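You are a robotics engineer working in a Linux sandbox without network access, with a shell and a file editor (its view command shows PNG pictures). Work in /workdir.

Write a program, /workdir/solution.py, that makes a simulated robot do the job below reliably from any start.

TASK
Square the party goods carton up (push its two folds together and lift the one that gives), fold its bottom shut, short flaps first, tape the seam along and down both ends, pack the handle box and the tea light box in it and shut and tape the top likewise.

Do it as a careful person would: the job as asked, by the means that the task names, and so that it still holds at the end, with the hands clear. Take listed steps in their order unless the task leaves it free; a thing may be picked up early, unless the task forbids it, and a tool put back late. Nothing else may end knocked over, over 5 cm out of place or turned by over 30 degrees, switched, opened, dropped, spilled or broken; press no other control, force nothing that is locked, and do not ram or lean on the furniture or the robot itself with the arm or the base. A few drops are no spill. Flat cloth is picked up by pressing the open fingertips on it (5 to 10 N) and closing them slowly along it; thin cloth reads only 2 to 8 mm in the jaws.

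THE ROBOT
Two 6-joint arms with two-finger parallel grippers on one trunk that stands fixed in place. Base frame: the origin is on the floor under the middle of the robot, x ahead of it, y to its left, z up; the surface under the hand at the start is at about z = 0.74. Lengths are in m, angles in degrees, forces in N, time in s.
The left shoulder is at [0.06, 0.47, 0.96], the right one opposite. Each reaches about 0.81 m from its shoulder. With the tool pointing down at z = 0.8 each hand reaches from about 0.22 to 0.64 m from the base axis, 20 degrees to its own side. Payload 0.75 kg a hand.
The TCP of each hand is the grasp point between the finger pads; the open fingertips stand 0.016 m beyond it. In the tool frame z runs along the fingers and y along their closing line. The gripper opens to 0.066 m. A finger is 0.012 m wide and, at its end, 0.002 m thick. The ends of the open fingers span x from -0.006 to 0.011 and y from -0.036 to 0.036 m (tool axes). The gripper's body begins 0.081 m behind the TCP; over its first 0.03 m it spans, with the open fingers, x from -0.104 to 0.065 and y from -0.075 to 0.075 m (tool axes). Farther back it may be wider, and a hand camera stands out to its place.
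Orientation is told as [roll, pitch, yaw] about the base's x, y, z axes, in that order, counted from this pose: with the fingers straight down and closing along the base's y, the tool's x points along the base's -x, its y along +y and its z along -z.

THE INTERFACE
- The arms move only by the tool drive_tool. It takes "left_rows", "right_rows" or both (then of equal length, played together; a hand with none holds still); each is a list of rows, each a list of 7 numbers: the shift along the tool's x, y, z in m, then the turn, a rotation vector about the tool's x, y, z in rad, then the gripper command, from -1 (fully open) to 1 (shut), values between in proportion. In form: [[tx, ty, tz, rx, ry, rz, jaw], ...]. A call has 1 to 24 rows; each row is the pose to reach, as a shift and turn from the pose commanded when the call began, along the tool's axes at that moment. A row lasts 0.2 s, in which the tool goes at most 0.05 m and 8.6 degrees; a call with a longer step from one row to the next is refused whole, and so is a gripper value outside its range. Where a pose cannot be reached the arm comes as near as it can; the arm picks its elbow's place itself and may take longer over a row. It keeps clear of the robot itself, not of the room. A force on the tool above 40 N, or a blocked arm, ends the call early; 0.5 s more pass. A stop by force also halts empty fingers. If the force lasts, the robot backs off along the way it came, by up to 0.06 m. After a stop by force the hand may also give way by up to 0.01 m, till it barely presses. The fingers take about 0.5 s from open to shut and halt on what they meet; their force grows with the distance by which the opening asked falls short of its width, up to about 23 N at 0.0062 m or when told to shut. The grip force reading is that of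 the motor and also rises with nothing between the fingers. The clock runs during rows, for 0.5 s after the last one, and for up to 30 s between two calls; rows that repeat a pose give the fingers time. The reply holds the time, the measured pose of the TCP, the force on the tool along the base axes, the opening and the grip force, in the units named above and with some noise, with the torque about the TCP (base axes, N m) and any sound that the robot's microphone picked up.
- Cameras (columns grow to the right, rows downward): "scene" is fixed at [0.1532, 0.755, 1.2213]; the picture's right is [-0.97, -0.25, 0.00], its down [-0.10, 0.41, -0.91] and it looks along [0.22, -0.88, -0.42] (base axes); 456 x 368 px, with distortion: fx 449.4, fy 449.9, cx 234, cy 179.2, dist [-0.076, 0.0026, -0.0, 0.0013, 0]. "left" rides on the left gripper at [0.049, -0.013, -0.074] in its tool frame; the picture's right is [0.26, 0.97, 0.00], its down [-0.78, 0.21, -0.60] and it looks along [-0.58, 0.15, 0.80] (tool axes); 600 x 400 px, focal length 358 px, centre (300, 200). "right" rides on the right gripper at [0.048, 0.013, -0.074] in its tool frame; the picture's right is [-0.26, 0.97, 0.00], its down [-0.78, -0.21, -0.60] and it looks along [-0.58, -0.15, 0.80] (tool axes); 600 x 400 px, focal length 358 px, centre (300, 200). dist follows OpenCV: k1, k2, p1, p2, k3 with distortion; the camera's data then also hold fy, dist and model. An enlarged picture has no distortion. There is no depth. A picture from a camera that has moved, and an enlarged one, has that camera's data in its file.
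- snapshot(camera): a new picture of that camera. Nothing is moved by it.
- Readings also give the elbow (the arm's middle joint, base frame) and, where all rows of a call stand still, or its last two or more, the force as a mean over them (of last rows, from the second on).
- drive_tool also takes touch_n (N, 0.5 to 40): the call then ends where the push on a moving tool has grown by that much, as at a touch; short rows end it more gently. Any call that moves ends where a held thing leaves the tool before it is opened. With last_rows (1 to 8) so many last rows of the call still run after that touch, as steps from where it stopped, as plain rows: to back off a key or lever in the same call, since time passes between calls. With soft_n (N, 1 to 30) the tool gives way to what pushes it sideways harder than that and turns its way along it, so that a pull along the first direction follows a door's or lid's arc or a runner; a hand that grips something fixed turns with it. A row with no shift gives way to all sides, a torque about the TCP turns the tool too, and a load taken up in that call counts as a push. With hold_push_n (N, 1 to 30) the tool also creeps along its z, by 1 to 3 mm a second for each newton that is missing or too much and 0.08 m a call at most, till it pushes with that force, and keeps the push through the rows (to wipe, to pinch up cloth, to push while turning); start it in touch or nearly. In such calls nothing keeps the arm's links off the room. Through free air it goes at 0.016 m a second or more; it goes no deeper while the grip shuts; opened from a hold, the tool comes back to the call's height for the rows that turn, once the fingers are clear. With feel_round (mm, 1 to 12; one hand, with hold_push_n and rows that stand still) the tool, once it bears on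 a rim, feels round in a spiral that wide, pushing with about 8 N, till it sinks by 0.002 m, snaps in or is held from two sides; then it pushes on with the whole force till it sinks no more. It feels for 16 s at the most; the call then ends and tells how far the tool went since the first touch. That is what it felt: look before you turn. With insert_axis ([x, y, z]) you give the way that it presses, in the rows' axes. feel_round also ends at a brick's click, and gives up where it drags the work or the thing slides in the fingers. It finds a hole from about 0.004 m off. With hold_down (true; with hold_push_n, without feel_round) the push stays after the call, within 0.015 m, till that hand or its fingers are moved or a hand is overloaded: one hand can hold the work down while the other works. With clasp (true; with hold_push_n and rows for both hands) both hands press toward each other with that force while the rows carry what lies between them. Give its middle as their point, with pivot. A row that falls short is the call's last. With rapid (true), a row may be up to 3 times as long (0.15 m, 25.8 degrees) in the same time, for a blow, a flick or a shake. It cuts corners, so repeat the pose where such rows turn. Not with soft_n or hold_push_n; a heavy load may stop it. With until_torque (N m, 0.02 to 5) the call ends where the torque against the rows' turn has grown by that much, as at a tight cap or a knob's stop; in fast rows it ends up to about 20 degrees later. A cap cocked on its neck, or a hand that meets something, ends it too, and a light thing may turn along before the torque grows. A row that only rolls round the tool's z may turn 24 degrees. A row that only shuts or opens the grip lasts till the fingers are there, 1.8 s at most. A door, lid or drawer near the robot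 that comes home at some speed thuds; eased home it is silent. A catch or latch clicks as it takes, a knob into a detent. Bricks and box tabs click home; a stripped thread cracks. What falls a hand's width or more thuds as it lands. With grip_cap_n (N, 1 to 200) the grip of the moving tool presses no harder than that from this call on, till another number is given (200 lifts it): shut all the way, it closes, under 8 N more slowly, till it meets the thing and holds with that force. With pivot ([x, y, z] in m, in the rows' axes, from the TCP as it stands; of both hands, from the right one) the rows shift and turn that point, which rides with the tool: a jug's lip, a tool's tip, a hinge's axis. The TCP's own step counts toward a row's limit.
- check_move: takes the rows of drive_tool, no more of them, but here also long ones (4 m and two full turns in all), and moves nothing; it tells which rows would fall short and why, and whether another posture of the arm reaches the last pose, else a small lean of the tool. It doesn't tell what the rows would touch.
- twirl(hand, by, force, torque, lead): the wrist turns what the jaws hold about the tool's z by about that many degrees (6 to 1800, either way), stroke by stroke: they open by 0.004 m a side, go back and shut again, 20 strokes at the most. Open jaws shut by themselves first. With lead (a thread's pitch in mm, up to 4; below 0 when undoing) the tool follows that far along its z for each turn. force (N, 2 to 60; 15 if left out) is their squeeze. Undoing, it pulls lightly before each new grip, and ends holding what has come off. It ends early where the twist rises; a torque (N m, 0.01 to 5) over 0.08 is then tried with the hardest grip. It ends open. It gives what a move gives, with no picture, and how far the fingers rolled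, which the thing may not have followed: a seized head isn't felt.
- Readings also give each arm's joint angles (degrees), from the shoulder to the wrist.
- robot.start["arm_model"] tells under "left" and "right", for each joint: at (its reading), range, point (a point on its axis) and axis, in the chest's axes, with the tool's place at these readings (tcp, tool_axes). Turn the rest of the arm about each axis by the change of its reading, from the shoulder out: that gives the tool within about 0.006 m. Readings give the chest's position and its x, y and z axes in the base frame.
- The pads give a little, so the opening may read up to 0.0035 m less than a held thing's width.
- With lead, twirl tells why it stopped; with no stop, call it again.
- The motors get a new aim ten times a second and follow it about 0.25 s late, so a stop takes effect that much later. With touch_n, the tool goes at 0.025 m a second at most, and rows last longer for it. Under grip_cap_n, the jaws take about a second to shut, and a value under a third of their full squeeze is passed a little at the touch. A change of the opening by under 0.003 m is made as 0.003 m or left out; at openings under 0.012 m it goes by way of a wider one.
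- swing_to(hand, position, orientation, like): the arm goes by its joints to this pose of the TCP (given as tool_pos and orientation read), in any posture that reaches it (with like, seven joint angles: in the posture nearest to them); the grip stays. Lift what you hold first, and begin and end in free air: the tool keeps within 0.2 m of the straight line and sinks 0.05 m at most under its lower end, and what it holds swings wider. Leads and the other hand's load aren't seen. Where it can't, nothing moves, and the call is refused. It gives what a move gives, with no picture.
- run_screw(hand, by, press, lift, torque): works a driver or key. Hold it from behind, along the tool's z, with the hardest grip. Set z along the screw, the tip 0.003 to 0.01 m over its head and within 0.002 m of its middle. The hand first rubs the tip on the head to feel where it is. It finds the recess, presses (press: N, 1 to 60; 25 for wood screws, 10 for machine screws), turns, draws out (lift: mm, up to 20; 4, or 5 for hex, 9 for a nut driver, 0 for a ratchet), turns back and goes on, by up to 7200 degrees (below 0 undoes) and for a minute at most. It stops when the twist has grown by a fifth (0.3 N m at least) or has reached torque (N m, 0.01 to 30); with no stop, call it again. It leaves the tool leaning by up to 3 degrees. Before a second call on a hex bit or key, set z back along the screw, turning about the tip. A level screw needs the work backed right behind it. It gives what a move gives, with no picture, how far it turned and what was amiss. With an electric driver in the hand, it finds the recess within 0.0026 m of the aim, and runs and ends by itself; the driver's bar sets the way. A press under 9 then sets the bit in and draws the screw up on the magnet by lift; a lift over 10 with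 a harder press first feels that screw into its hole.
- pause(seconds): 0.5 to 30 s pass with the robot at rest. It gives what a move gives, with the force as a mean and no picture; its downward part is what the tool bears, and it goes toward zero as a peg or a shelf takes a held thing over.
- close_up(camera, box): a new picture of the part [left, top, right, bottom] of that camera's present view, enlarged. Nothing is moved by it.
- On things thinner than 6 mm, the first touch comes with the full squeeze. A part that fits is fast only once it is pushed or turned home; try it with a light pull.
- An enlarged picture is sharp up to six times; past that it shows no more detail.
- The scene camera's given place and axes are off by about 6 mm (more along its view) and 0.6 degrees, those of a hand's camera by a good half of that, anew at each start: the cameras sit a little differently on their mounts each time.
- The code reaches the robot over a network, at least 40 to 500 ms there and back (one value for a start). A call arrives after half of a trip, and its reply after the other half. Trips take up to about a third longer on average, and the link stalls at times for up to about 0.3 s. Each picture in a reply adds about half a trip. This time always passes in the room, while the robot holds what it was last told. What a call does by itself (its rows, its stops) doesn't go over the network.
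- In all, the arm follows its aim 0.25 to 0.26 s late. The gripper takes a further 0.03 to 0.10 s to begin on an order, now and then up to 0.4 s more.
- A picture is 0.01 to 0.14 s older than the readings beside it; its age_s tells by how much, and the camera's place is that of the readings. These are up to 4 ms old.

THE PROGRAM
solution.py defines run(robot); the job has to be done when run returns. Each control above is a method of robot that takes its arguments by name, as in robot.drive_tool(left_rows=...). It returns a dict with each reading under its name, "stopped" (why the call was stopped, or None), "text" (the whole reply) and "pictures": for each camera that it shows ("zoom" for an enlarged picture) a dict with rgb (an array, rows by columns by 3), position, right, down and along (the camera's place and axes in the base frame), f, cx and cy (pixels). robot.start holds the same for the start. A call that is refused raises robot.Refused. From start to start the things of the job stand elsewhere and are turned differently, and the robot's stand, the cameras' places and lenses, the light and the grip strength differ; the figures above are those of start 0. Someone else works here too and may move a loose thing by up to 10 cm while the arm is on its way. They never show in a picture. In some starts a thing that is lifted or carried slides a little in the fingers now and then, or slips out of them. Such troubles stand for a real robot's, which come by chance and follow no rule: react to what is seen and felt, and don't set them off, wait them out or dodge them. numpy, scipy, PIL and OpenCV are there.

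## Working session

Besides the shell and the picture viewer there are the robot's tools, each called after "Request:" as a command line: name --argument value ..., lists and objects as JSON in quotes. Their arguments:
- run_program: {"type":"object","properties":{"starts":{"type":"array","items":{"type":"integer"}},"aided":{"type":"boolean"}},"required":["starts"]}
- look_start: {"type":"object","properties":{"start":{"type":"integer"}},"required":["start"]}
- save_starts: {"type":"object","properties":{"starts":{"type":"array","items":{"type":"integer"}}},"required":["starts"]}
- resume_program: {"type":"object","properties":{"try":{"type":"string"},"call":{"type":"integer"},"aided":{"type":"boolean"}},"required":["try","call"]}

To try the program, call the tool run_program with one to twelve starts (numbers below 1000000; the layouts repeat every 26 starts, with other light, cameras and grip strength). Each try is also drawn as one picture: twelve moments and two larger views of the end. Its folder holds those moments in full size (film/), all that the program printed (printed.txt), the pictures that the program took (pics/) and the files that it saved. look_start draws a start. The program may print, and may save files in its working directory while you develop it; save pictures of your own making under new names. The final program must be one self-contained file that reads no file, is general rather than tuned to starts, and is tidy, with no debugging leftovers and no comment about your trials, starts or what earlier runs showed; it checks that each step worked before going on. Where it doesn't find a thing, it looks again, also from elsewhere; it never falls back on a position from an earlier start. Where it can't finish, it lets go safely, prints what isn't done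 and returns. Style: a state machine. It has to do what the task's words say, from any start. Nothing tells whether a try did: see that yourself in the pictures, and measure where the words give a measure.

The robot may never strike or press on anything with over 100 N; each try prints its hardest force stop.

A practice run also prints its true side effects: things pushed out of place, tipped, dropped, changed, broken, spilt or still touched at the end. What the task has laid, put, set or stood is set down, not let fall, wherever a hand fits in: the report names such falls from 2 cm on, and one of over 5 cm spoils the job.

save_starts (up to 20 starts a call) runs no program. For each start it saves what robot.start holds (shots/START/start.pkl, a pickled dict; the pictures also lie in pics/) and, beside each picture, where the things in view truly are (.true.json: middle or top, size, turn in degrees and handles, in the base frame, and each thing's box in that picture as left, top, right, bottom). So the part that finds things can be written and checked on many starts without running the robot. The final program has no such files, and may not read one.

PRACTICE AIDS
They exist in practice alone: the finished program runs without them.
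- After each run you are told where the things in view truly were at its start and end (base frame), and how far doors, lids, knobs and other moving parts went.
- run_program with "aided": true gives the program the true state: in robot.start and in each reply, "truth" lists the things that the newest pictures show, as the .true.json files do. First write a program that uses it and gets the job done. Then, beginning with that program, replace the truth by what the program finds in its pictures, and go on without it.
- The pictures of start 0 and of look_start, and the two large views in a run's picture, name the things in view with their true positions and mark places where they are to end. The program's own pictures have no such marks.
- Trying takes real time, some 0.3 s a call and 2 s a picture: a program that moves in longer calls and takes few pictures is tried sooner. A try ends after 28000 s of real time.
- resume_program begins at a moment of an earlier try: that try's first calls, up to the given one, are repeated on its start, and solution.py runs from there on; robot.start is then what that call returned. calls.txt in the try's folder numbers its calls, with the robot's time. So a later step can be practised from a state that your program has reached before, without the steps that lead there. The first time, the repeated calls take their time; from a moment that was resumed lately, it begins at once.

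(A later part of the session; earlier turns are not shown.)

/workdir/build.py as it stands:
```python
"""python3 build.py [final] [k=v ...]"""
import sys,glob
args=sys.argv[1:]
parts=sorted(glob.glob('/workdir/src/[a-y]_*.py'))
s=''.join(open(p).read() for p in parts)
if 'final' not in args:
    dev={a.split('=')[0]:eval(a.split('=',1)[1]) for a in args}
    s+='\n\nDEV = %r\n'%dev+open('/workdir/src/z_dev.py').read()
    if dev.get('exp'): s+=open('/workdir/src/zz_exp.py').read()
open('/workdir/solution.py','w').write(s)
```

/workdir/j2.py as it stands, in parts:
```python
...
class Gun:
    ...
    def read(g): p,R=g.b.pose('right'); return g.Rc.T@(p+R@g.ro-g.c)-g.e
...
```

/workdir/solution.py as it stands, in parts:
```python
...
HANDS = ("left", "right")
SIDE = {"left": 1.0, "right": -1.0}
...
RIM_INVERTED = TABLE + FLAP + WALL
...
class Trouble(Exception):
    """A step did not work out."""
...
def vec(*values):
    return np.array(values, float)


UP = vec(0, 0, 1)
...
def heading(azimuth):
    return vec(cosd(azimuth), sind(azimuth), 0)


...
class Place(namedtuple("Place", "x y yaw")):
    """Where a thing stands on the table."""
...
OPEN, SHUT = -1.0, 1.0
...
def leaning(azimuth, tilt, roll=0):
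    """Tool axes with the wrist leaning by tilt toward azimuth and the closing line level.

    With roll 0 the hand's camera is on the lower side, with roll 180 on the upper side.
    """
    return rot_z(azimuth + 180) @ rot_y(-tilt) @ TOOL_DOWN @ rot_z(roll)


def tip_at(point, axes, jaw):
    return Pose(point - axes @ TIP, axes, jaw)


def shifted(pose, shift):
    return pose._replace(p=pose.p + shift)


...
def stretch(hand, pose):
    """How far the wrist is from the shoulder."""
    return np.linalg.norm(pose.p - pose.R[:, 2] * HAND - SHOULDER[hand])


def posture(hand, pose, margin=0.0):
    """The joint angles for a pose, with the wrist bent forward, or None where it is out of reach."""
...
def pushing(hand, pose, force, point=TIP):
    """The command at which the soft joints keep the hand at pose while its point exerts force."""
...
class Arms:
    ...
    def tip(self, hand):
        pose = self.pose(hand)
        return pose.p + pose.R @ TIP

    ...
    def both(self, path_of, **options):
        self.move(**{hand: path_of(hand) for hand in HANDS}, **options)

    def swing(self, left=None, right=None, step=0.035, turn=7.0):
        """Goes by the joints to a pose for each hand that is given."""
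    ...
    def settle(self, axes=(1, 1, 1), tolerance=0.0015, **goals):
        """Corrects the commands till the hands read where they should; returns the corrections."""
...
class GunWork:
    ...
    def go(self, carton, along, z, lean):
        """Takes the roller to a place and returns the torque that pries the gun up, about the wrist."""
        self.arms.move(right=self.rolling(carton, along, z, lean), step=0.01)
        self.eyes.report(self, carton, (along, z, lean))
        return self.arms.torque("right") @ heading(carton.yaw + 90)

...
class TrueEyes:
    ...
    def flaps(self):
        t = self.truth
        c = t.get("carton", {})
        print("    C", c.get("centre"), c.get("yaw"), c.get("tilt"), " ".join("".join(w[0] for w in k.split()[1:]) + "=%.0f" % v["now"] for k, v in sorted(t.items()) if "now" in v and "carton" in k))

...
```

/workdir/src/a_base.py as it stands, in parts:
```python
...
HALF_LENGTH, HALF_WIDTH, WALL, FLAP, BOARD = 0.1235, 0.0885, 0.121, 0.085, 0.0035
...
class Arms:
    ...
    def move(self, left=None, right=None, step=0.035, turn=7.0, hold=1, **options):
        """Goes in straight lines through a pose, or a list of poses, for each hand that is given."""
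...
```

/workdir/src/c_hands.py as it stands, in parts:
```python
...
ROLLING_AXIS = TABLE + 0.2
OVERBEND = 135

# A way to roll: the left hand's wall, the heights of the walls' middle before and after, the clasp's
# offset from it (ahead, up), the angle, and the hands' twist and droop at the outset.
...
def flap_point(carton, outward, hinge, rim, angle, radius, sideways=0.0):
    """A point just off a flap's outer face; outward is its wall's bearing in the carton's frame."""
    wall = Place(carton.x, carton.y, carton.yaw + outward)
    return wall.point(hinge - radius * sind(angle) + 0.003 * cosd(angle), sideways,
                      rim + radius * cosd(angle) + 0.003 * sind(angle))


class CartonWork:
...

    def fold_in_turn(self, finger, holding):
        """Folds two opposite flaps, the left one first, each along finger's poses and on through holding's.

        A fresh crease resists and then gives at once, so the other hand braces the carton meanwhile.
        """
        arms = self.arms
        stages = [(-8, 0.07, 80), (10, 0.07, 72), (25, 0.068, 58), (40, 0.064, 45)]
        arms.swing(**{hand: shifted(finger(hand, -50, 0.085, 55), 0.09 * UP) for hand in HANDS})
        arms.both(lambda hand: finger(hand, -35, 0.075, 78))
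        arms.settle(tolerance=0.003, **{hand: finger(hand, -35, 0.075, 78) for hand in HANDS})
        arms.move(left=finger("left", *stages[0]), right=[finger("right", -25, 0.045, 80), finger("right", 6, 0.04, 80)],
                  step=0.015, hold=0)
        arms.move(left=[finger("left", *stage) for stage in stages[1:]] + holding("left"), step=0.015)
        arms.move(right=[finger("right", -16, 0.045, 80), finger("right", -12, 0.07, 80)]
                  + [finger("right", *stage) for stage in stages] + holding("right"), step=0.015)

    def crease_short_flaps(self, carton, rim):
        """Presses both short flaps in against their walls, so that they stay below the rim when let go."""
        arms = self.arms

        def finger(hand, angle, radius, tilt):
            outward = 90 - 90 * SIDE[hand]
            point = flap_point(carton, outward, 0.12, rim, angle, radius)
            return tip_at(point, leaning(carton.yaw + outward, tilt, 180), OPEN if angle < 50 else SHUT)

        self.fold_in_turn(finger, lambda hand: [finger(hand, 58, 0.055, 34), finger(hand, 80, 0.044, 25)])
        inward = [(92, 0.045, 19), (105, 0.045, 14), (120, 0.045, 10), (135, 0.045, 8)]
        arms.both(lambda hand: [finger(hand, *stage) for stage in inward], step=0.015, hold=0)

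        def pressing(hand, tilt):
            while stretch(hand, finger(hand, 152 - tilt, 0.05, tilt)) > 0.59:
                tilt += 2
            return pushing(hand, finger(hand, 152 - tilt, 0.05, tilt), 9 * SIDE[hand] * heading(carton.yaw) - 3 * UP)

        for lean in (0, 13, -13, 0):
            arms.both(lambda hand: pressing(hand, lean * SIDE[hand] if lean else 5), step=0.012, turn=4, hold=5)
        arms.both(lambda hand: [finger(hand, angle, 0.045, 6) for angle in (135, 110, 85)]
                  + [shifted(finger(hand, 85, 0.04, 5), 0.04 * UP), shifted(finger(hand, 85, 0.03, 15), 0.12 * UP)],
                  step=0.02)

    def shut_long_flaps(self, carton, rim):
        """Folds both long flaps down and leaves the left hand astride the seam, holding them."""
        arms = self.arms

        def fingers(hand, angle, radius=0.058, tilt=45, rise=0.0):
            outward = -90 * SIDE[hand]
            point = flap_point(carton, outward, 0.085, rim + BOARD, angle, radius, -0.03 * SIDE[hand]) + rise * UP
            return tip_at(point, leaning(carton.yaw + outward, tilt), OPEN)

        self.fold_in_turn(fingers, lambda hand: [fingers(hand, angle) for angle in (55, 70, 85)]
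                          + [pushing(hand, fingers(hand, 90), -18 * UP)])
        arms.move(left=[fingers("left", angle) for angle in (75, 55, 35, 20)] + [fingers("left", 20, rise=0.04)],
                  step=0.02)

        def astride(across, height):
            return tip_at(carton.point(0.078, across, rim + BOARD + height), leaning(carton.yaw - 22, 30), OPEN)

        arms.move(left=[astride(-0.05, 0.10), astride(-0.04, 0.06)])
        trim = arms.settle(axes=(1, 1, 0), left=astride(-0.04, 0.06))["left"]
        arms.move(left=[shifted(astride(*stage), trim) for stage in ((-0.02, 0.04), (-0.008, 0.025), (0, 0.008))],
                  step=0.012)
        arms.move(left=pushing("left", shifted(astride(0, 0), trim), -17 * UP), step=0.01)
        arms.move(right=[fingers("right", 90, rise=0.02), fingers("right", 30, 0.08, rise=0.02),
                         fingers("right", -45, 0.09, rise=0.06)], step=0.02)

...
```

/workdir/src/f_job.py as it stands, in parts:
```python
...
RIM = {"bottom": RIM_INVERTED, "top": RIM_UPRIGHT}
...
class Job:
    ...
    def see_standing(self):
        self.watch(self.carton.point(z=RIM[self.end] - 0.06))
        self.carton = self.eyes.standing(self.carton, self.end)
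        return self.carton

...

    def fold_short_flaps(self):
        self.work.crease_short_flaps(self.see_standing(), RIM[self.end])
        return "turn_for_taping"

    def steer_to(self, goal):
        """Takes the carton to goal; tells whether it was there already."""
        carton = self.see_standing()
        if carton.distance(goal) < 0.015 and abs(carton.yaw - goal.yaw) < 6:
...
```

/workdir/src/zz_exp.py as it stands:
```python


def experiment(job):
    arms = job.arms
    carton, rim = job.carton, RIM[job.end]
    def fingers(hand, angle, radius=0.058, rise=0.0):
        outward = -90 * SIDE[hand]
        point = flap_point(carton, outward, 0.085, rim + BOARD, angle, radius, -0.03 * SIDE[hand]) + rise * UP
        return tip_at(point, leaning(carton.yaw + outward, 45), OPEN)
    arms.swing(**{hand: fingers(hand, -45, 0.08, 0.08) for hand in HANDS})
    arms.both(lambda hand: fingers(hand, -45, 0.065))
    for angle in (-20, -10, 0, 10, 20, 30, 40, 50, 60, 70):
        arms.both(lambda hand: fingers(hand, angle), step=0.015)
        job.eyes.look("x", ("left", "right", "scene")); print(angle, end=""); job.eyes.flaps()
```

```bash
cd /workdir && ls runs/085_start17 runs/085_start17/film runs/085_start17/pics | head -80; cat mont.py; for r in 078 079 080 081 082 083 084; do echo == $r; grep -h "crease_short\|fold_in_turn\|shut_long" runs/${r}_start17/trace.txt | cut -c1-220; done
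```

```text
runs/085_start17:
at_138_fold_short_flaps.pkl
calls.txt
film
film.png
look_145_standing.pkl
pics
printed.txt
solution.py
trace.txt

runs/085_start17/film:
00_192s.png
01_192s.png
02_201s.png
03_202s.png
04_208s.png
05_210s.png
06_214s.png
07_216s.png
08_219s.png
09_223s.png
10_227s.png
11_227s.png

runs/085_start17/pics:
166_scene.json
166_scene.png
169_scene.json
169_scene.png
171_scene.json
171_scene.png
172_left.json
172_left.png
173_right.json
173_right.png
174_scene.json
174_scene.png
176_scene.json
176_scene.png
178_scene.json
178_scene.png
180_scene.json
180_scene.png
182_scene.json
182_scene.png
184_scene.json
184_scene.png
186_scene.json
186_scene.png
188_scene.json
188_scene.png
190_scene.json
190_scene.png
192_scene.json
192_scene.png
import sys
from PIL import Image, ImageDraw
# mont.py out cols scale files...
out,cols,sc=sys.argv[1],int(sys.argv[2]),float(sys.argv[3]); fs=sys.argv[4:]
ims=[Image.open(f).convert('RGB') for f in fs]
ims=[i.resize((int(i.width*sc),int(i.height*sc)),Image.LANCZOS) for i in ims]
w=max(i.width for i in ims);h=max(i.height for i in ims)
W=Image.new('RGB',(w*cols,h*((len(ims)+cols-1)//cols)))
for k,(i,f) in enumerate(zip(ims,fs)):
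    ImageDraw.Draw(i).text((3,3),f.split('/')[-1][:-4],fill=(255,255,0)); W.paste(i,((k%cols)*w,(k//cols)*h))
W.save('/workdir/view/'+out+'.png')
== 078
== 079
== 080
[145] crease_short_flaps:529 l (371 139 1108) d(-1 1 5) F(1 -0 4) w0 r (352 -233 1107) d(-1 -3 5) F(0 -1 3) w0  C [371 -38 886] -94.0 90 lw 95.4
[147] crease_short_flaps:529 l (382 129 1091) d(-1 1 4) F(-1 1 1) w0 r (358 -224 1091) d(-0 -4 4) F(1 -1 3) w0  C [371 -38 886] -94.0 90 lw 95.4
[149] crease_short_flaps:530 l (385 124 995) d(3 1 4) F(1 0 3) w0 r (357 -216 994) d(-1 -1 4) F(0 -0 3) w0  C [371 -38 886] -94.0 90 lw 95.4
[151] crease_short_flaps:531 l (383 122 990) d(3 1 4) F(1 -1 3) w0 r (359 -215 990) d(-2 -2 3) F(-1 -1 3) w0  C [371 -38 886] -94.0 90 lw 95.4
[153] crease_short_flaps:535 l (369 47 905) d(-9 -11 -4) F(7 -13 3) w0 r (359 -141 908) d(-4 9 -1) F(5 9 2) w0  C [370 -46 886] -94.0 90 lw 89.2
[155] crease_short_flaps:535 l (369 48 905) d(-9 -11 -4) F(7 -12 1) w0 r (359 -142 908) d(-4 9 -1) F(5 8 2) w0  C [370 -46 886] -94.0 90 lw 89.2
[158] crease_short_flaps:537 l (378 42 1057) d(1 -2 -14) F(3 -2 -3) w0 r (366 -136 1063) d(1 0 -9) F(1 1 -4) w0  C [370 -46 886] -94.0 90 lw 89.2
== 081
[146] crease_short_flaps:529 l (370 139 1108) d(-1 1 5) F(1 -0 3) w0 r (352 -234 1107) d(-1 -3 5) F(-0 -0 3) w0  C [371 -38 886] -94.0 90 lw [95.4, 0.1, 0.2, -0.1]
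[148] crease_short_flaps:529 l (382 130 1092) d(-1 1 5) F(2 -0 4) w0 r (358 -224 1091) d(-0 -3 4) F(-1 -0 2) w0  C [371 -38 886] -94.0 90 lw [95.4, 0.1, 0.2, -0.1]
[150] crease_short_flaps:530 l (385 124 995) d(2 2 4) F(1 -0 3) w0 r (357 -216 994) d(-1 -1 3) F(1 0 3) w0  C [371 -38 886] -94.0 90 lw [95.4, 0.1, 0.2, -0.1]
[152] crease_short_flaps:531 l (382 122 991) d(2 2 4) F(2 -1 4) w0 r (359 -215 990) d(-2 -1 3) F(-1 -0 2) w0  C [371 -38 886] -94.0 90 lw [95.4, 0.1, 0.2, -0.1]
[154] crease_short_flaps:534 l (373 32 936) d(-4 -10 14) F(3 -6 7) w0 r (361 -123 933) d(-3 10 11) F(1 6 7) w0  C [367 -44 886] -94.0 90 lw [90.1, 100.1, 109.8, -0.1]
[156] crease_short_flaps:539 l (370 50 912) d(-8 -8 5) F(-8 7 -0) w0  C [365 -44 886] -93.0 90 lw [89.2, 148.1, 111.4, -0.1]
[159] crease_short_flaps:541 l (375 38 916) d(-2 -3 -6) F(8 -11 1) w0  C [366 -44 886] -93.0 90 lw [88.9, 129.6, 113.3, -0.1]
[161] crease_short_flaps:539 r (360 -144 911) d(-4 6 4) F(-5 -3 1) w0  C [367 -52 886] -93.0 90 lw [87.3, 133.9, 140.2, -0.1]
[164] crease_short_flaps:541 r (364 -130 920) d(-1 3 -3) F(7 8 1) w0  C [368 -52 886] -93.0 90 lw [87.3, 133.3, 125.0, -0.1]
[166] crease_short_flaps:542 l (379 42 1058) d(2 -3 -13) F(0 -0 -4) w0 r (364 -135 1062) d(-0 2 -10) F(1 1 -4) w0  C [368 -52 886] -94.0 90 lw [87.7, 93.2, 92.8, -0.1]
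[198] shut_long_flaps:554 l (433 -1 1084) d(3 -0 -0) F(4 -3 4) w66 r (370 -284 1086) d(-1 -2 2) F(0 -1 2) w66  C [ 372 -135  886] -12.0 90 lw [87.7, 87.5, 86.1, -0.1]
[200] shut_long_flaps:555 l (431 -9 982) d(2 2 -11) F(12 -9 1) w66 r (372 -273 998) d(-1 -2 5) F(-0 -1 4) w66  C [ 372 -135  886] -12.0 90 lw [87.7, 87.5, 86.1, -0.1]
[202] shut_long_flaps:556 l (405 -117 949) d(-1 -4 11) F(3 -6 7) w66 r (395 -168 951) d(2 1 6) F(1 -1 3) w66  C [380 -64 886] -10.0 90 lw [89.2, 88.2, 88.8, -0.1]
[204] shut_long_flaps:558 l (416 -74 1046) d(1 1 1) F(-6 8 -3) w66  C [380 -68 886] -10.0 90 lw [88.7, 87.6, 87.4, -0.1]
[206] shut_long_flaps:564 l (305 -81 1016) d(1 -1 7) F(1 -2 3) w66  C [380 -68 886] -10.0 90 lw [88.7, 87.6, 87.4, -0.1]
[208] shut_long_flaps:566 l (298 -116 958) d(2 3 1) F(-3 14 -2) w66  C [362 -67 886] 3.0 90 lw [88.7, 87.3, 87.4, -0.1]
[210] shut_long_flaps:568 l (296 -120 942) d(4 -6 28) F(1 -4 17) w65  C [361 -64 886] 4.0 90 lw [88.7, 102.5, 87.7, -0.1]
[212] shut_long_flaps:569 r (372 -289 1070) d(2 0 -2) F(5 1 -0) w66  C [361 -64 886] 4.0 90 lw [88.7, 103.4, 87.8, -0.1]
== 082
[146] crease_short_flaps:529 l (370 139 1108) d(-1 1 5) F(1 -0 3) w0 r (352 -234 1107) d(-1 -3 5) F(-0 -0 3) w0  C [371 -38 886] -94.0 90 lw [95.4, 0.1, 0.2, -0.1]
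[148] crease_short_flaps:529 l (382 130 1092) d(-1 1 5) F(2 -0 4) w0 r (358 -224 1091) d(-0 -3 4) F(-1 -0 2) w0  C [371 -38 886] -94.0 90 lw [95.4, 0.1, 0.2, -0.1]
[150] crease_short_flaps:530 l (385 124 995) d(2 2 4) F(1 -0 3) w0 r (357 -216 994) d(-1 -1 3) F(1 0 3) w0  C [371 -38 886] -94.0 90 lw [95.4, 0.1, 0.2, -0.1]
[152] crease_short_flaps:531 l (382 122 991) d(2 2 4) F(2 -1 4) w0 r (359 -215 990) d(-2 -1 3) F(-1 -0 2) w0  C [371 -38 886] -94.0 90 lw [95.4, 0.1, 0.2, -0.1]
[154] crease_short_flaps:534 l (372 31 926) d(-5 -8 10) F(-2 -0 3) w0 r (361 -123 924) d(-4 9 8) F(-2 3 4) w0  C [366 -45 886] -94.0 90 lw [89.7, 114.1, 119.9, -0.1]
[156] crease_short_flaps:542 l (381 49 903) d(-11 -11 4) F(-7 4 -0) w0 r (368 -140 906) d(-5 9 6) F(-4 2 3) w0  C [370 -45 886] -94.0 90 lw [89.7, 154.1, 150.3, -0.1]
[158] crease_short_flaps:542 l (382 42 902) d(-10 -12 -1) F(7 -13 3) w0 r (368 -156 896) d(-4 7 3) F(-5 -2 -0) w0  C [370 -44 886] -93.0 90 lw [89.7, 146.7, 172.0, -0.1]
[160] crease_short_flaps:542 l (384 63 896) d(-8 -10 3) F(-8 7 -1) w0 r (368 -134 902) d(-5 10 -2) F(7 12 1) w0  C [371 -43 886] -93.0 90 lw [90.1, 172.0, 149.5, -0.1]
[162] crease_short_flaps:542 l (380 48 893) d(-12 -12 -6) F(8 -16 1) w0 r (368 -142 904) d(-5 7 4) F(-4 -1 -0) w0  C [370 -43 886] -92.0 90 lw [89.8, 155.4, 156.3, -0.1]
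[164] crease_short_flaps:543 l (377 43 1057) d(-0 -2 -14) F(1 -1 -5) w0 r (363 -135 1062) d(-1 1 -10) F(1 2 -4) w0  C [370 -43 886] -92.0 90 lw [89.6, 99.3, 98.4, -0.1]
[196] shut_long_flaps:555 l (433 4 1085) d(0 2 1) F(-2 1 2) w66 r (372 -281 1087) d(-0 -2 3) F(-0 -0 3) w66  C [ 373 -132  886] -12.0 90 lw [87.7, 99.1, 98.3, -0.1]
[198] shut_long_flaps:556 l (431 -7 986) d(1 0 -7) F(8 -6 3) w66 r (375 -269 998) d(0 -1 5) F(0 -2 3) w66  C [ 373 -132  886] -12.0 90 lw [87.7, 99.1, 98.3, -0.1]
[200] shut_long_flaps:557 l (406 -113 948) d(-2 -3 10) F(5 -5 7) w66 r (396 -165 950) d(1 0 5) F(-1 -1 2) w66  C [381 -60 887] -9.0 90 lw [87.7, 98.8, 98.2, -0.1]
[202] shut_long_flaps:559 l (418 -71 1046) d(2 1 1) F(-7 7 -2) w66  C [381 -64 886] -9.0 90 lw [87.7, 98.8, 98.2, -0.1]
[204] shut_long_flaps:565 l (307 -77 1013) d(2 -1 4) F(-0 4 0) w66  C [381 -64 886] -9.0 90 lw [87.7, 98.8, 98.2, -0.1]
[206] shut_long_flaps:566 l (305 -76 1009) d(1 -1 -1) F(2 -6 3) w66  C [381 -64 886] -9.0 90 lw [87.7, 98.8, 98.2, -0.1]
[208] shut_long_flaps:567 l (298 -111 958) d(2 3 0) F(-2 12 -1) w66  C [366 -64 886] 1.0 90 lw [87.7, 98.8, 98.2, -0.1]
[210] shut_long_flaps:569 l (297 -115 941) d(4 -5 27) F(1 -5 17) w65  C [364 -60 886] 2.0 90 lw [87.7, 103.8, 98.2, -0.1]
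[212] shut_long_flaps:570 r (374 -287 1070) d(3 -2 -1) F(7 1 1) w66  C [364 -60 886] 2.0 90 lw [87.7, 104.8, 98.2, -0.1]
== 083
== 084
[146] fold_in_turn:527 l (357 146 1114) d(-1 1 5) F(1 0 3) w0 r (339 -240 1114) d(-3 -1 4) F(-0 0 3) w0  C [371 -38 886] -94.0 90 lw [95.4, 0.1, 0.2, -0.1]
[148] fold_in_turn:527 l (382 141 1093) d(-1 1 5) F(2 0 4) w0 r (356 -234 1092) d(-2 -1 3) F(-0 -0 3) w0  C [371 -38 886] -94.0 90 lw [95.4, 0.1, 0.2, -0.1]
[150] fold_in_turn:528 l (383 118 1010) d(1 -1 4) F(1 -1 2) w0 r (357 -210 1008) d(-2 1 3) F(0 1 2) w0  C [371 -38 886] -94.0 90 lw [95.4, 0.1, 0.2, -0.1]
[152] fold_in_turn:529 l (381 119 1006) d(0 -1 5) F(2 -1 2) w0 r (358 -211 1004) d(-3 1 1) F(-4 1 2) w0  C [371 -38 886] -94.0 90 lw [95.4, 0.1, 0.2, -0.1]
[154] fold_in_turn:530 l (376 87 1016) d(-4 1 1) F(-6 3 1) w0 r (359 -166 988) d(-3 -1 2) F(-5 -2 1) w0  C [371 -36 886] -94.0 90 lw [93.4, 0.1, 0.5, -0.1]
[156] fold_in_turn:532 l (381 36 960) d(5 5 3) F(-4 6 1) w0  C [333 -50 886] -74.0 90 lw [50.6, 2.8, 3.0, -0.1]
[158] fold_in_turn:533 r (366 -126 958) d(0 -3 1) F(-6 -6 -2) w0  C [364 -40 886] -55.0 90 lw [35.6, 1.5, 2.1, -0.1]
[160] crease_short_flaps:547 l (382 38 933) d(5 -2 17) F(-6 8 10) w0 r (368 -131 927) d(3 1 11) F(-3 -4 7) w0  C [367 -40 886] -50.0 90 lw [31.2, 2.4, 3.1, -0.1]
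[162] crease_short_flaps:555 l (391 47 932) d(-1 -12 33) F(-9 10 18) w0 r (373 -135 925) d(0 14 26) F(-7 -4 20) w0  C [370 -38 886] -50.0 90 lw [31.2, 1.5, 0.9, -0.1]
[164] crease_short_flaps:555 l (394 42 927) d(2 -13 24) F(8 -11 16) w0 r (374 -146 931) d(2 17 38) F(-8 -5 30) w0  C [367 -40 886] -50.0 90 lw [31.6, 1.5, 15.2, -0.1]
[166] crease_short_flaps:555 l (397 61 947) d(5 -11 54) F(2 -4 7) w0 r (372 -134 927) d(-1 10 23) F(-6 -6 0) w0 stopped in row 8 (left hand): the force on the tool passed its limit at 40 N (the readings are from after th
```

```bash
cd /workdir && python3 mont.py a 2 1.6 runs/085_start17/pics/186_scene.png runs/085_start17/pics/188_scene.png runs/085_start17/pics/190_scene.png runs/085_start17/film/11_227s.png
```

```text
(no output)
```

View /workdir/view/a.png

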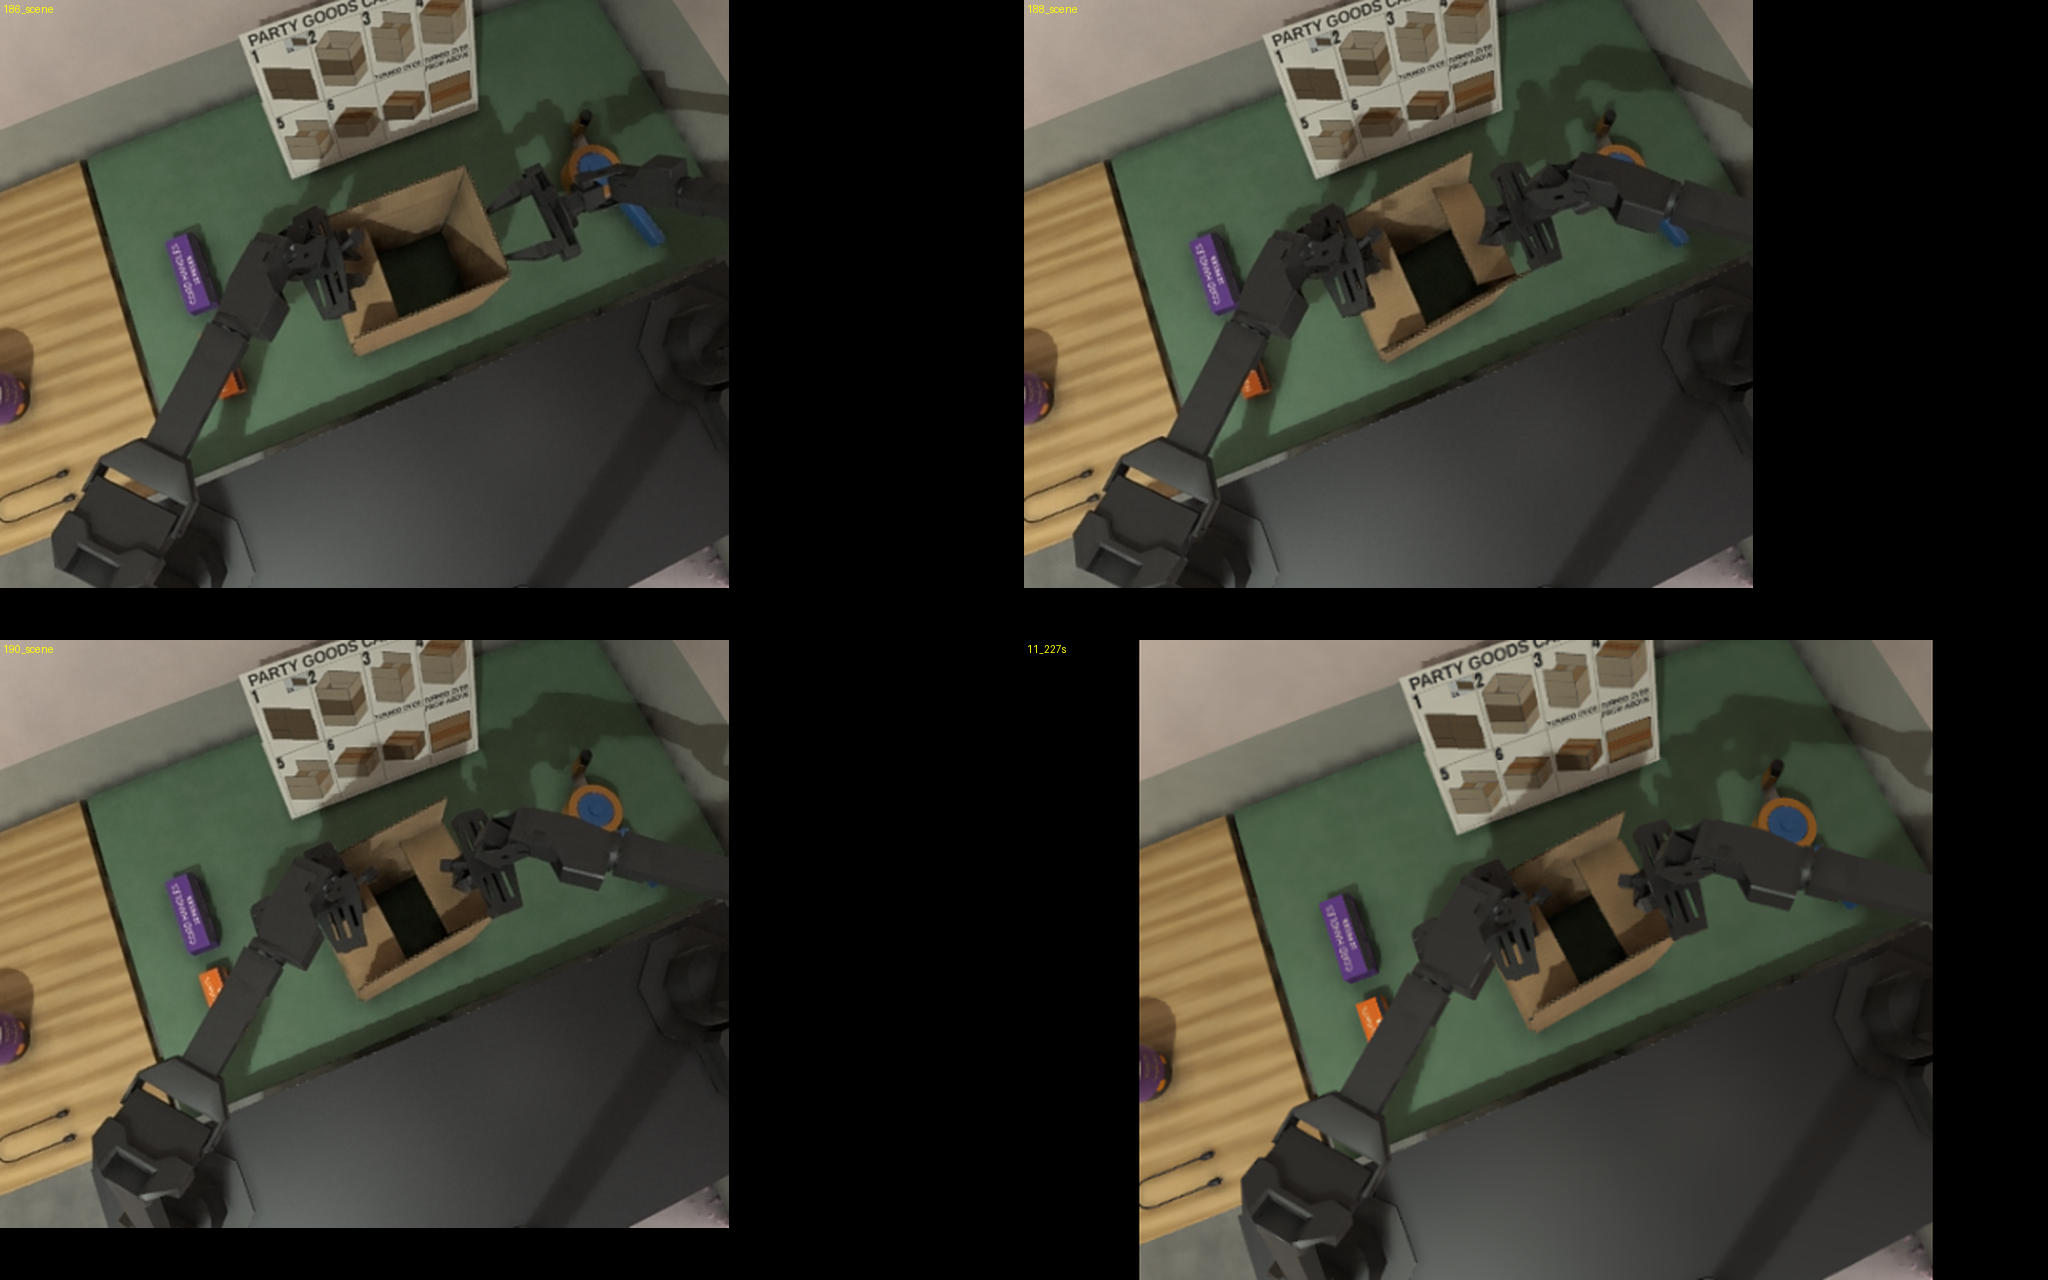

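```bash
cd /workdir && python3 - <<'EOF'
import re
p='src/c_hands.py'; s=open(p).read()
a=s.index("    def crease_short_flaps"); b=s.index("    def shut_long_flaps")
s=s[:a]+'''    def break_short_flaps(self, carton, rim):
        """Folds both short flaps in for the first time; the open fingers keep the limp carton square."""

        def fingers(hand, angle, radius, tilt):
            outward = 90 - 90 * SIDE[hand]
            point = flap_point(carton, outward, 0.12, rim, angle, radius)
            return tip_at(point, leaning(carton.yaw + outward, tilt, 180), OPEN)

        self.fold_in_turn(fingers, lambda hand: [fingers(hand, 60, 0.055, 48), fingers(hand, 85, 0.045, 48),
                                                 fingers(hand, 115, 0.04, 48)])
        self.arms.both(lambda hand: [fingers(hand, angle, radius, 45) for angle, radius in ((70, 0.045), (20, 0.06))]
                       + [shifted(fingers(hand, -10, 0.07, 40), 0.06 * UP)], step=0.02)

    def crease_short_flaps(self, carton, rim):
        """Presses both short flaps in against their walls, so that they stay below the rim when let go.

        The hands are twisted, which lets their bodies sink in between the long flaps.
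        """
        arms = self.arms

        def finger(hand, angle, radius, tilt):
            outward = 90 - 90 * SIDE[hand]
            point = flap_point(carton, outward, 0.12, rim, angle, radius)
            return tip_at(point, leaning(carton.yaw + outward, tilt, 180 + TWIST * SIDE[hand]), SHUT)

        def pressing(hand, tilt):
            while stretch(hand, finger(hand, 152 - tilt, 0.05, tilt)) > 0.59:
                tilt += 2
            return pushing(hand, finger(hand, 152 - tilt, 0.05, tilt), 9 * SIDE[hand] * heading(carton.yaw) - 3 * UP)

        arms.swing(**{hand: shifted(finger(hand, 30, 0.06, 25), 0.09 * UP) for hand in HANDS})
        arms.both(lambda hand: finger(hand, 35, 0.06, 25))
        trims = arms.settle(axes=(1, 1, 0), tolerance=0.002, **{hand: finger(hand, 35, 0.06, 25) for hand in HANDS})
        inward = [(58, 0.055, 25), (80, 0.046, 22), (92, 0.045, 19), (105, 0.045, 14), (120, 0.045, 10), (135, 0.045, 8)]
        arms.both(lambda hand: [shifted(finger(hand, *stage), trims[hand]) for stage in inward], step=0.015)
        if max(arms.tip(hand)[2] for hand in HANDS) > rim - 0.008:
            raise Trouble("the hands do not get in between the long flaps")
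        for lean in (0, 13, -13, 0):
            arms.both(lambda hand: pressing(hand, lean * SIDE[hand] if lean else 5), step=0.012, turn=4, hold=3)
        arms.both(lambda hand: [finger(hand, angle, 0.045, 6) for angle in (135, 110, 85)]
                  + [shifted(finger(hand, 85, 0.04, 5), 0.04 * UP), shifted(finger(hand, 85, 0.03, 15), 0.12 * UP)],
                  step=0.02)

'''+s[b:]
s=s.replace("OVERBEND = 135\n","OVERBEND = 135\nTWIST = 40\n")
open(p,'w').write(s)
p='src/f_job.py'; s=open(p).read()
s=s.replace('''    def fold_short_flaps(self):
        self.work.crease_short_flaps(self.see_standing(), RIM[self.end])
''','''    def fold_short_flaps(self):
        self.work.break_short_flaps(self.see_standing(), RIM[self.end])
        return "crease_short_flaps"

    def crease_short_flaps(self):
        self.work.crease_short_flaps(self.see_standing(), RIM[self.end])
''')
open(p,'w').write(s)
EOF
python3 build.py "resume=('080_start17',137)" "spy='scene'" "until='take_gun'"
python3 - <<'EOF'
import sys; sys.path.insert(0,'/workdir')
from solution import *
c=Place(0.371,-0.038,86)
for tw in (-40,0,40):
  for hand in HANDS:
    outward = 90 - 90 * SIDE[hand]
    p=tip_at(flap_point(c,outward,0.12,RIM_INVERTED,135,0.045),leaning(c.yaw+outward,8,180+tw*SIDE[hand]),SHUT)
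    print(tw,hand,posture(hand,p), (p.R@vec(-1,0,0)).round(2))
EOF
```

```text
-40 left None [-0.59  0.8  -0.11]
-40 right None [-0.69 -0.71 -0.11]
0 left [ 50.6371  31.6353  68.8249   5.7115  73.7824 135.3167] [ 0.07  0.99 -0.14]
0 right [ 45.9808  18.3683  90.3597   5.6561  65.2354 137.8809] [-0.07 -0.99 -0.14]
40 left [50.5322 32.0327 68.1268  5.7136 74.0919 95.241 ] [ 0.69  0.71 -0.11]
40 right [45.8459 18.6832 89.8565  5.6629 65.4354 97.7613] [ 0.59 -0.8  -0.11]
```

Request:
resume_program --try "080_start17" --call 137 --aided true

```text
start 17: the program ran to its end; ended at 247 s after 37 calls; force stops 0; side effects: parcel left bottom is still touched; parcel right bottom is still touched; picture: runs/086_start17/film.png
truly, at the start (base frame, m): party goods carton middle [0.404, -0.048, 0.742], turned -80.0 degrees; handle box middle [0.32, 0.164, 0.759], turned 39.0 degrees; party goods carton inside top [0.35, -0.057, 0.828], turned -80.0 degrees; tea light box middle [0.522, 0.239, 0.758], turned -4.0 degrees; party goods carton back bottom flap middle [0.33, -0.233, 0.752], turned to 0.0 degrees (shut 90.0, open 0.0); party goods carton front bottom flap middle [0.302, -0.065, 0.742], turned to 0.0 degrees (shut 90.0, open 0.0); party goods carton left bottom flap middle [0.3, -0.03, 0.749], turned to 0.0 degrees (shut 90.0, open 0.0); party goods carton back wall middle [0.433, -0.216, 0.752], turned to 178.0 degrees (shut 90.0, open 0.0); party goods carton left wall middle [0.398, -0.014, 0.749], turned to 2.0 degrees (shut 90.0, open 0.0); party goods carton back top flap middle [0.535, -0.198, 0.752], turned to 0.0 degrees (shut 90.0, open 0.0); party goods carton front top flap middle [0.507, -0.031, 0.742], turned to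 0.0 degrees (shut 90.0, open 0.0); party goods carton left top flap middle [0.497, 0.003, 0.749], turned to 0.0 degrees (shut 90.0, open 0.0); blue tape gun middle [0.404, -0.501, 0.769], turned 10.0 degrees
truly, at the end (base frame, m): party goods carton middle [0.293, 0.01, 0.886], turned -90.0 degrees; handle box middle [0.55, 0.322, 0.759], turned 0.0 degrees; party goods carton inside top [0.379, 0.01, 0.941], turned -90.0 degrees; tea light box middle [0.366, 0.321, 0.758], turned 0.0 degrees; party goods carton left bottom flap middle [0.377, 0.086, 0.947], turned to 84.7 degrees (shut 90.0, open 0.0); party goods carton right bottom flap middle [0.38, -0.114, 0.986], turned to 0.9 degrees (shut 90.0, open 0.0); party goods carton left wall middle [0.379, 0.129, 0.886], turned to 87.6 degrees (shut 90.0, open 0.0); party goods carton back bottom flap middle [0.466, 0.004, 0.99], turned to 0.3 degrees (shut 90.0, open 0.0); party goods carton right wall middle [0.381, -0.115, 0.886], turned to 87.6 degrees (shut 90.0, open 0.0); party goods carton front bottom flap middle [0.292, 0.01, 0.99], turned to -0.9 degrees (shut 90.0, open 0.0); party goods carton back wall middle [0.466, 0.004, 0.886], turned to 92.4 degrees (shut 90.0, open 0.0); party goods carton left top flap middle [0.379, 0.129, 0.786], turned to -0.1 degrees (shut 90.0, open 0.0); party goods carton right top flap middle [0.38, -0.115, 0.786], turned to -0.2 degrees (shut 90.0, open 0.0); party goods carton front top flap middle [0.294, 0.01, 0.783], turned to 1.2 degrees (shut 90.0, open 0.0); party goods carton back top flap middle [0.466, 0.004, 0.783], turned to 0.4 degrees (shut 90.0, open 0.0); carton leaflet middle [0.764, -0.135, 0.873], turned -90.0 degrees
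truly, parts that move: party goods carton back bottom flap turns from 90 (shut) to 0 (open) degrees: 0 at the start, 0 to 0.3 on the way, 0.3 at the end; party goods carton front bottom flap turns from 90 (shut) to 0 (open) degrees: 0 at the start, -0.9 to 0.8 on the way, -0.9 at the end; party goods carton left bottom flap turns from 90 (shut) to 0 (open) degrees: 0 at the start, 0 to 89.7 on the way, 84.7 at the end; party goods carton back wall turns from 90 (shut) to 0 (open) degrees: 178 at the start, 84.6 to 178 on the way, 92.4 at the end; party goods carton left wall turns from 90 (shut) to 0 (open) degrees: 2 at the start, 2 to 95.4 on the way, 87.6 at the end; party goods carton back top flap turns from 90 (shut) to 0 (open) degrees: 0 at the start, -1.3 to 0.4 on the way, 0.4 at the end; party goods carton front top flap turns from 90 (shut) to 0 (open) degrees: 0 at the start, 0 to 1.9 on the way, 1.2 at the end; party goods carton left top flap turns from 90 (shut) to 0 (open) degrees: 0 at the start, -0.1 to 0 on the way, -0.1 at the end
== [138] fold_short_flaps t=194
    C [0.284, -0.04, 0.886] -94.0 90 bbf=0 btf=0 bw=104 fbf=1 ftf=0 lbf=0 ltf=0 lw=95 rbf=0 rtf=-0 rw=95
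== [161] crease_short_flaps t=227
    C [0.293, 0.013, 0.886] -90.0 90 bbf=0 btf=0 bw=104 fbf=1 ftf=0 lbf=51 ltf=0 lw=88 rbf=1 rtf=-0 rw=88
TROUBLE the hands do not get in between the long flaps [('crease_short_flaps', 989)]
left [0.3824 0.0916 0.962 ] [46.9, 21.9, 0.0, 79.5, 7.3, 68.4, 94.5] [-2.9, 0.9, 19.5]
right [ 0.3854 -0.0686  0.9838] [48.9, 23.6, 0.0, 72.7, 5.6, 71.2, 96.1] [-8.5, -7.6, 35.0]
```

```bash
cd /workdir && cat runs/086_start17/trace.txt | cut -c1-220; ls runs/086_start17/pics/*scene.png | tr '\n' ' '
```

```text
[139] watch:912 l (290 253 1211) d(2 -0 -6) F(0 0 -4) w66 r (290 -344 1213) d(2 -0 -4) F(0 -0 -3) w66  [('carton left wall', 95.4), ('carton right wall', 95.4)]
[141] watch:912 l (290 253 1212) d(2 0 -5) F(0 1 -4) w66 r (290 -344 1214) d(2 -1 -3) F(1 1 -3) w66  [('carton left wall', 95.4), ('carton right wall', 95.4)]
[146] fold_in_turn:528 l (357 147 1114) d(-2 1 4) F(1 0 3) w66 r (339 -240 1114) d(-3 -1 4) F(-1 -0 3) w66  C [371 -38 886] -94.0 90 lw [95.4, 0.1, 0.2, -0.1]
[148] fold_in_turn:528 l (382 141 1094) d(-2 0 5) F(2 0 4) w66 r (356 -235 1092) d(-1 -2 4) F(-0 -0 3) w66  C [371 -38 886] -94.0 90 lw [95.4, 0.1, 0.2, -0.1]
[150] fold_in_turn:529 l (383 118 1011) d(1 -1 5) F(1 -1 2) w66 r (357 -210 1009) d(-2 1 3) F(1 1 3) w66  C [371 -38 886] -94.0 90 lw [95.4, 0.1, 0.2, -0.1]
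[152] fold_in_turn:530 l (382 119 1005) d(1 -1 4) F(2 -1 2) w66 r (358 -211 1005) d(-3 1 2) F(-4 2 2) w66  C [371 -38 886] -94.0 90 lw [95.4, 0.1, 0.2, -0.1]
[154] fold_in_turn:531 l (376 88 1017) d(-3 1 2) F(-6 3 2) w66 r (359 -166 989) d(-3 -1 3) F(-5 -2 1) w66  C [371 -35 886] -94.0 90 lw [93.1, 0.1, 0.4, -0.1]
[156] fold_in_turn:533 l (377 33 944) d(1 -4 12) F(2 -0 8) w66  C [372 -37 887] -93.0 90 lw [90.5, 89.1, 1.7, -0.1]
[158] fold_in_turn:534 r (364 -126 938) d(-1 2 6) F(1 -1 3) w66  C [380   9 886] -90.0 90 lw [87.7, 89.7, 1.4, -0.1]
[160] break_short_flaps:547 l (379 87 1065) d(-1 -2 -10) F(-0 1 -5) w66 r (361 -182 1068) d(-0 -1 -7) F(0 1 -3) w66  C [380  10 886] -90.0 90 lw [87.8, 51.2, 1.4, -0.1]
[162] watch:912 l (281 223 1193) d(1 -0 -5) F(1 -1 -4) w66 r (283 -318 1193) d(2 -1 -4) F(1 1 -3) w66  C [380  10 886] -90.0 90 lw [87.8, 51.2, 1.4, -0.1]
[164] watch:912 l (264 253 1212) d(1 1 -5) F(1 1 -4) w66 r (263 -345 1213) d(-1 -0 -4) F(0 1 -5) w66  [('carton left wall', 87.8), ('carton right wall', 87.8)]
[169] crease_short_flaps:567 l (379 108 1091) d(-1 2 2) F(-4 4 -1) w0 r (378 -82 1089) d(-2 -3 0) F(-6 -6 -4) w0  C [380  10 886] -90.0 90 lw [87.8, 51.2, 1.4, -0.1]
[171] crease_short_flaps:568 l (380 103 1002) d(0 2 5) F(0 -0 4) w0 r (381 -75 1005) d(1 -0 8) F(1 1 6) w0  C [379   8 888] -89.0 90 lw [87.5, 51.2, -1.2, -0.1]
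[173] crease_short_flaps:571 l (381 86 947) d(1 -13 30) F(-3 1 20) w0 r (385 -63 969) d(5 10 52) F(-8 -8 35) w0  C [380   7 886] -90.0 90 lw [87.6, 84.5, 0.9, -0.1]
runs/086_start17/pics/166_scene.png runs/086_start17/pics/169_scene.png runs/086_start17/pics/171_scene.png runs/086_start17/pics/174_scene.png runs/086_start17/pics/176_scene.png runs/086_start17/pics/178_scene.png runs/086_start17/pics/180_scene.png runs/086_start17/pics/182_scene.png runs/086_start17/pics/184_scene.png runs/086_start17/pics/186_scene.png runs/086_start17/pics/188_scene.png runs/086_start17/pics/190_scene.png runs/086_start17/pics/192_scene.png runs/086_start17/pics/194_scene.png runs/086_start17/pics/197_scene.png runs/086_start17/pics/199_scene.png runs/086_start17/pics/201_scene.png runs/086_start17/pics/203_scene.png 
```

```bash
cd /workdir && python3 - <<'EOF'
p='src/c_hands.py'; s=open(p).read()
a=s.index("    def fold_in_turn"); b=s.index("        arms.move(left=[fingers(\"left\", angle) for angle in (75, 55, 35, 20)]")
s=s[:a]+'''    def break_creases(self, fingers):
        """Folds two opposite flaps halfway in, the left one first, along the poses that fingers gives.

        A fresh crease resists and then gives at once, so the other hand braces its own flap near the hinge.
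        """
        arms = self.arms
        stages = [(-8, 0.07, 80), (10, 0.07, 72), (25, 0.068, 58), (40, 0.064, 48), (52, 0.055, 48)]
        arms.swing(**{hand: shifted(fingers(hand, -50, 0.085, 55), 0.09 * UP) for hand in HANDS})
        arms.both(lambda hand: fingers(hand, -35, 0.075, 78))
        arms.settle(tolerance=0.003, **{hand: fingers(hand, -35, 0.075, 78) for hand in HANDS})
        arms.move(left=fingers("left", *stages[0]),
                  right=[fingers("right", -25, 0.045, 80), fingers("right", 6, 0.04, 80)], step=0.015, hold=0)
        arms.move(left=[fingers("left", *stage) for stage in stages[1:] + [(58, 0.028, 52)]], step=0.015, hold=0)
        arms.move(right=[fingers("right", *stage) for stage in [(-16, 0.045, 80), (-12, 0.07, 80)] + stages],
                  step=0.015, hold=0)

    def break_short_flaps(self, carton, rim):
        """Folds both short flaps in for the first time; the open fingers keep the limp carton from shearing."""

        def fingers(hand, angle, radius, tilt):
            outward = 90 - 90 * SIDE[hand]
            point = flap_point(carton, outward, 0.12, rim, angle, radius)
            return tip_at(point, leaning(carton.yaw + outward, tilt, 180), OPEN)

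        self.break_creases(fingers)
        self.arms.both(lambda hand: [fingers(hand, angle, 0.052, 46) for angle in (65, 85, 50, 15)]
                       + [shifted(fingers(hand, -10, 0.07, 40), 0.06 * UP)], step=0.02)

    def crease_short_flaps(self, carton, rim):
        """Presses both short flaps in against their walls, so that they stay below the rim when let go.

        The hands are twisted, which lets their bodies sink in between the long flaps. Where the
        carton is out of square, the flaps' corners catch on the rim, and a sway frees them.
        """
        arms = self.arms

        def finger(hand, angle, radius, tilt, sway=0.0):
            outward = 90 - 90 * SIDE[hand]
            point = flap_point(carton, outward, 0.12, rim, angle, radius, sway)
            return tip_at(point, leaning(carton.yaw + outward, tilt, 180 + TWIST * SIDE[hand]), SHUT)

        def pressing(hand, tilt):
            while stretch(hand, finger(hand, 152 - tilt, 0.05, tilt)) > 0.59:
                tilt += 2
            return pushing(hand, finger(hand, 152 - tilt, 0.05, tilt), 9 * SIDE[hand] * heading(carton.yaw) - 3 * UP)

        arms.swing(**{hand: shifted(finger(hand, 20, 0.06, 25), 0.09 * UP) for hand in HANDS})
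        arms.both(lambda hand: finger(hand, 20, 0.065, 25))
        arms.both(lambda hand: [finger(hand, 58, 0.055, 25), finger(hand, 80, 0.048, 22)], step=0.015, hold=0)
        for sway in (0, -0.008, -0.016, 0.008, 0.016, -0.012, -0.024, 0):
            arms.both(lambda hand: pushing(hand, finger(hand, 108, 0.045, 18, sway), -8 * UP), step=0.008, hold=2)
            if max(arms.tip(hand)[2] for hand in HANDS) < rim - 0.006:
                break
        else:
            raise Trouble("the short flaps do not pass the rim")
        arms.both(lambda hand: [finger(hand, 125, 0.045, 10), finger(hand, 140, 0.045, 8)], step=0.015, hold=0)
        for lean in (0, 13, -13, 0):
            arms.both(lambda hand: pressing(hand, lean * SIDE[hand] if lean else 5), step=0.012, turn=4, hold=3)
        arms.both(lambda hand: [finger(hand, angle, 0.045, 6) for angle in (135, 110, 85)]
                  + [shifted(finger(hand, 85, 0.04, 5), 0.04 * UP), shifted(finger(hand, 85, 0.03, 15), 0.12 * UP)],
                  step=0.02)

    def shut_long_flaps(self, carton, rim):
        """Folds both long flaps down and leaves the left hand astride the seam, holding them."""
        arms = self.arms

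        def fingers(hand, angle, radius=0.058, tilt=45, rise=0.0):
            outward = -90 * SIDE[hand]
            point = flap_point(carton, outward, 0.085, rim + BOARD, angle, radius, -0.03 * SIDE[hand]) + rise * UP
            return tip_at(point, leaning(carton.yaw + outward, tilt), OPEN)

        self.break_creases(fingers)
        arms.both(lambda hand: [fingers(hand, angle) for angle in (60, 72, 85)]
                  + [pushing(hand, fingers(hand, 90), -14 * UP)], step=0.015)
'''+s[b:]
open(p,'w').write(s)
EOF
python3 build.py "resume=('080_start17',137)" "spy='scene'" "until='take_gun'"
```

```text
(no output)
```

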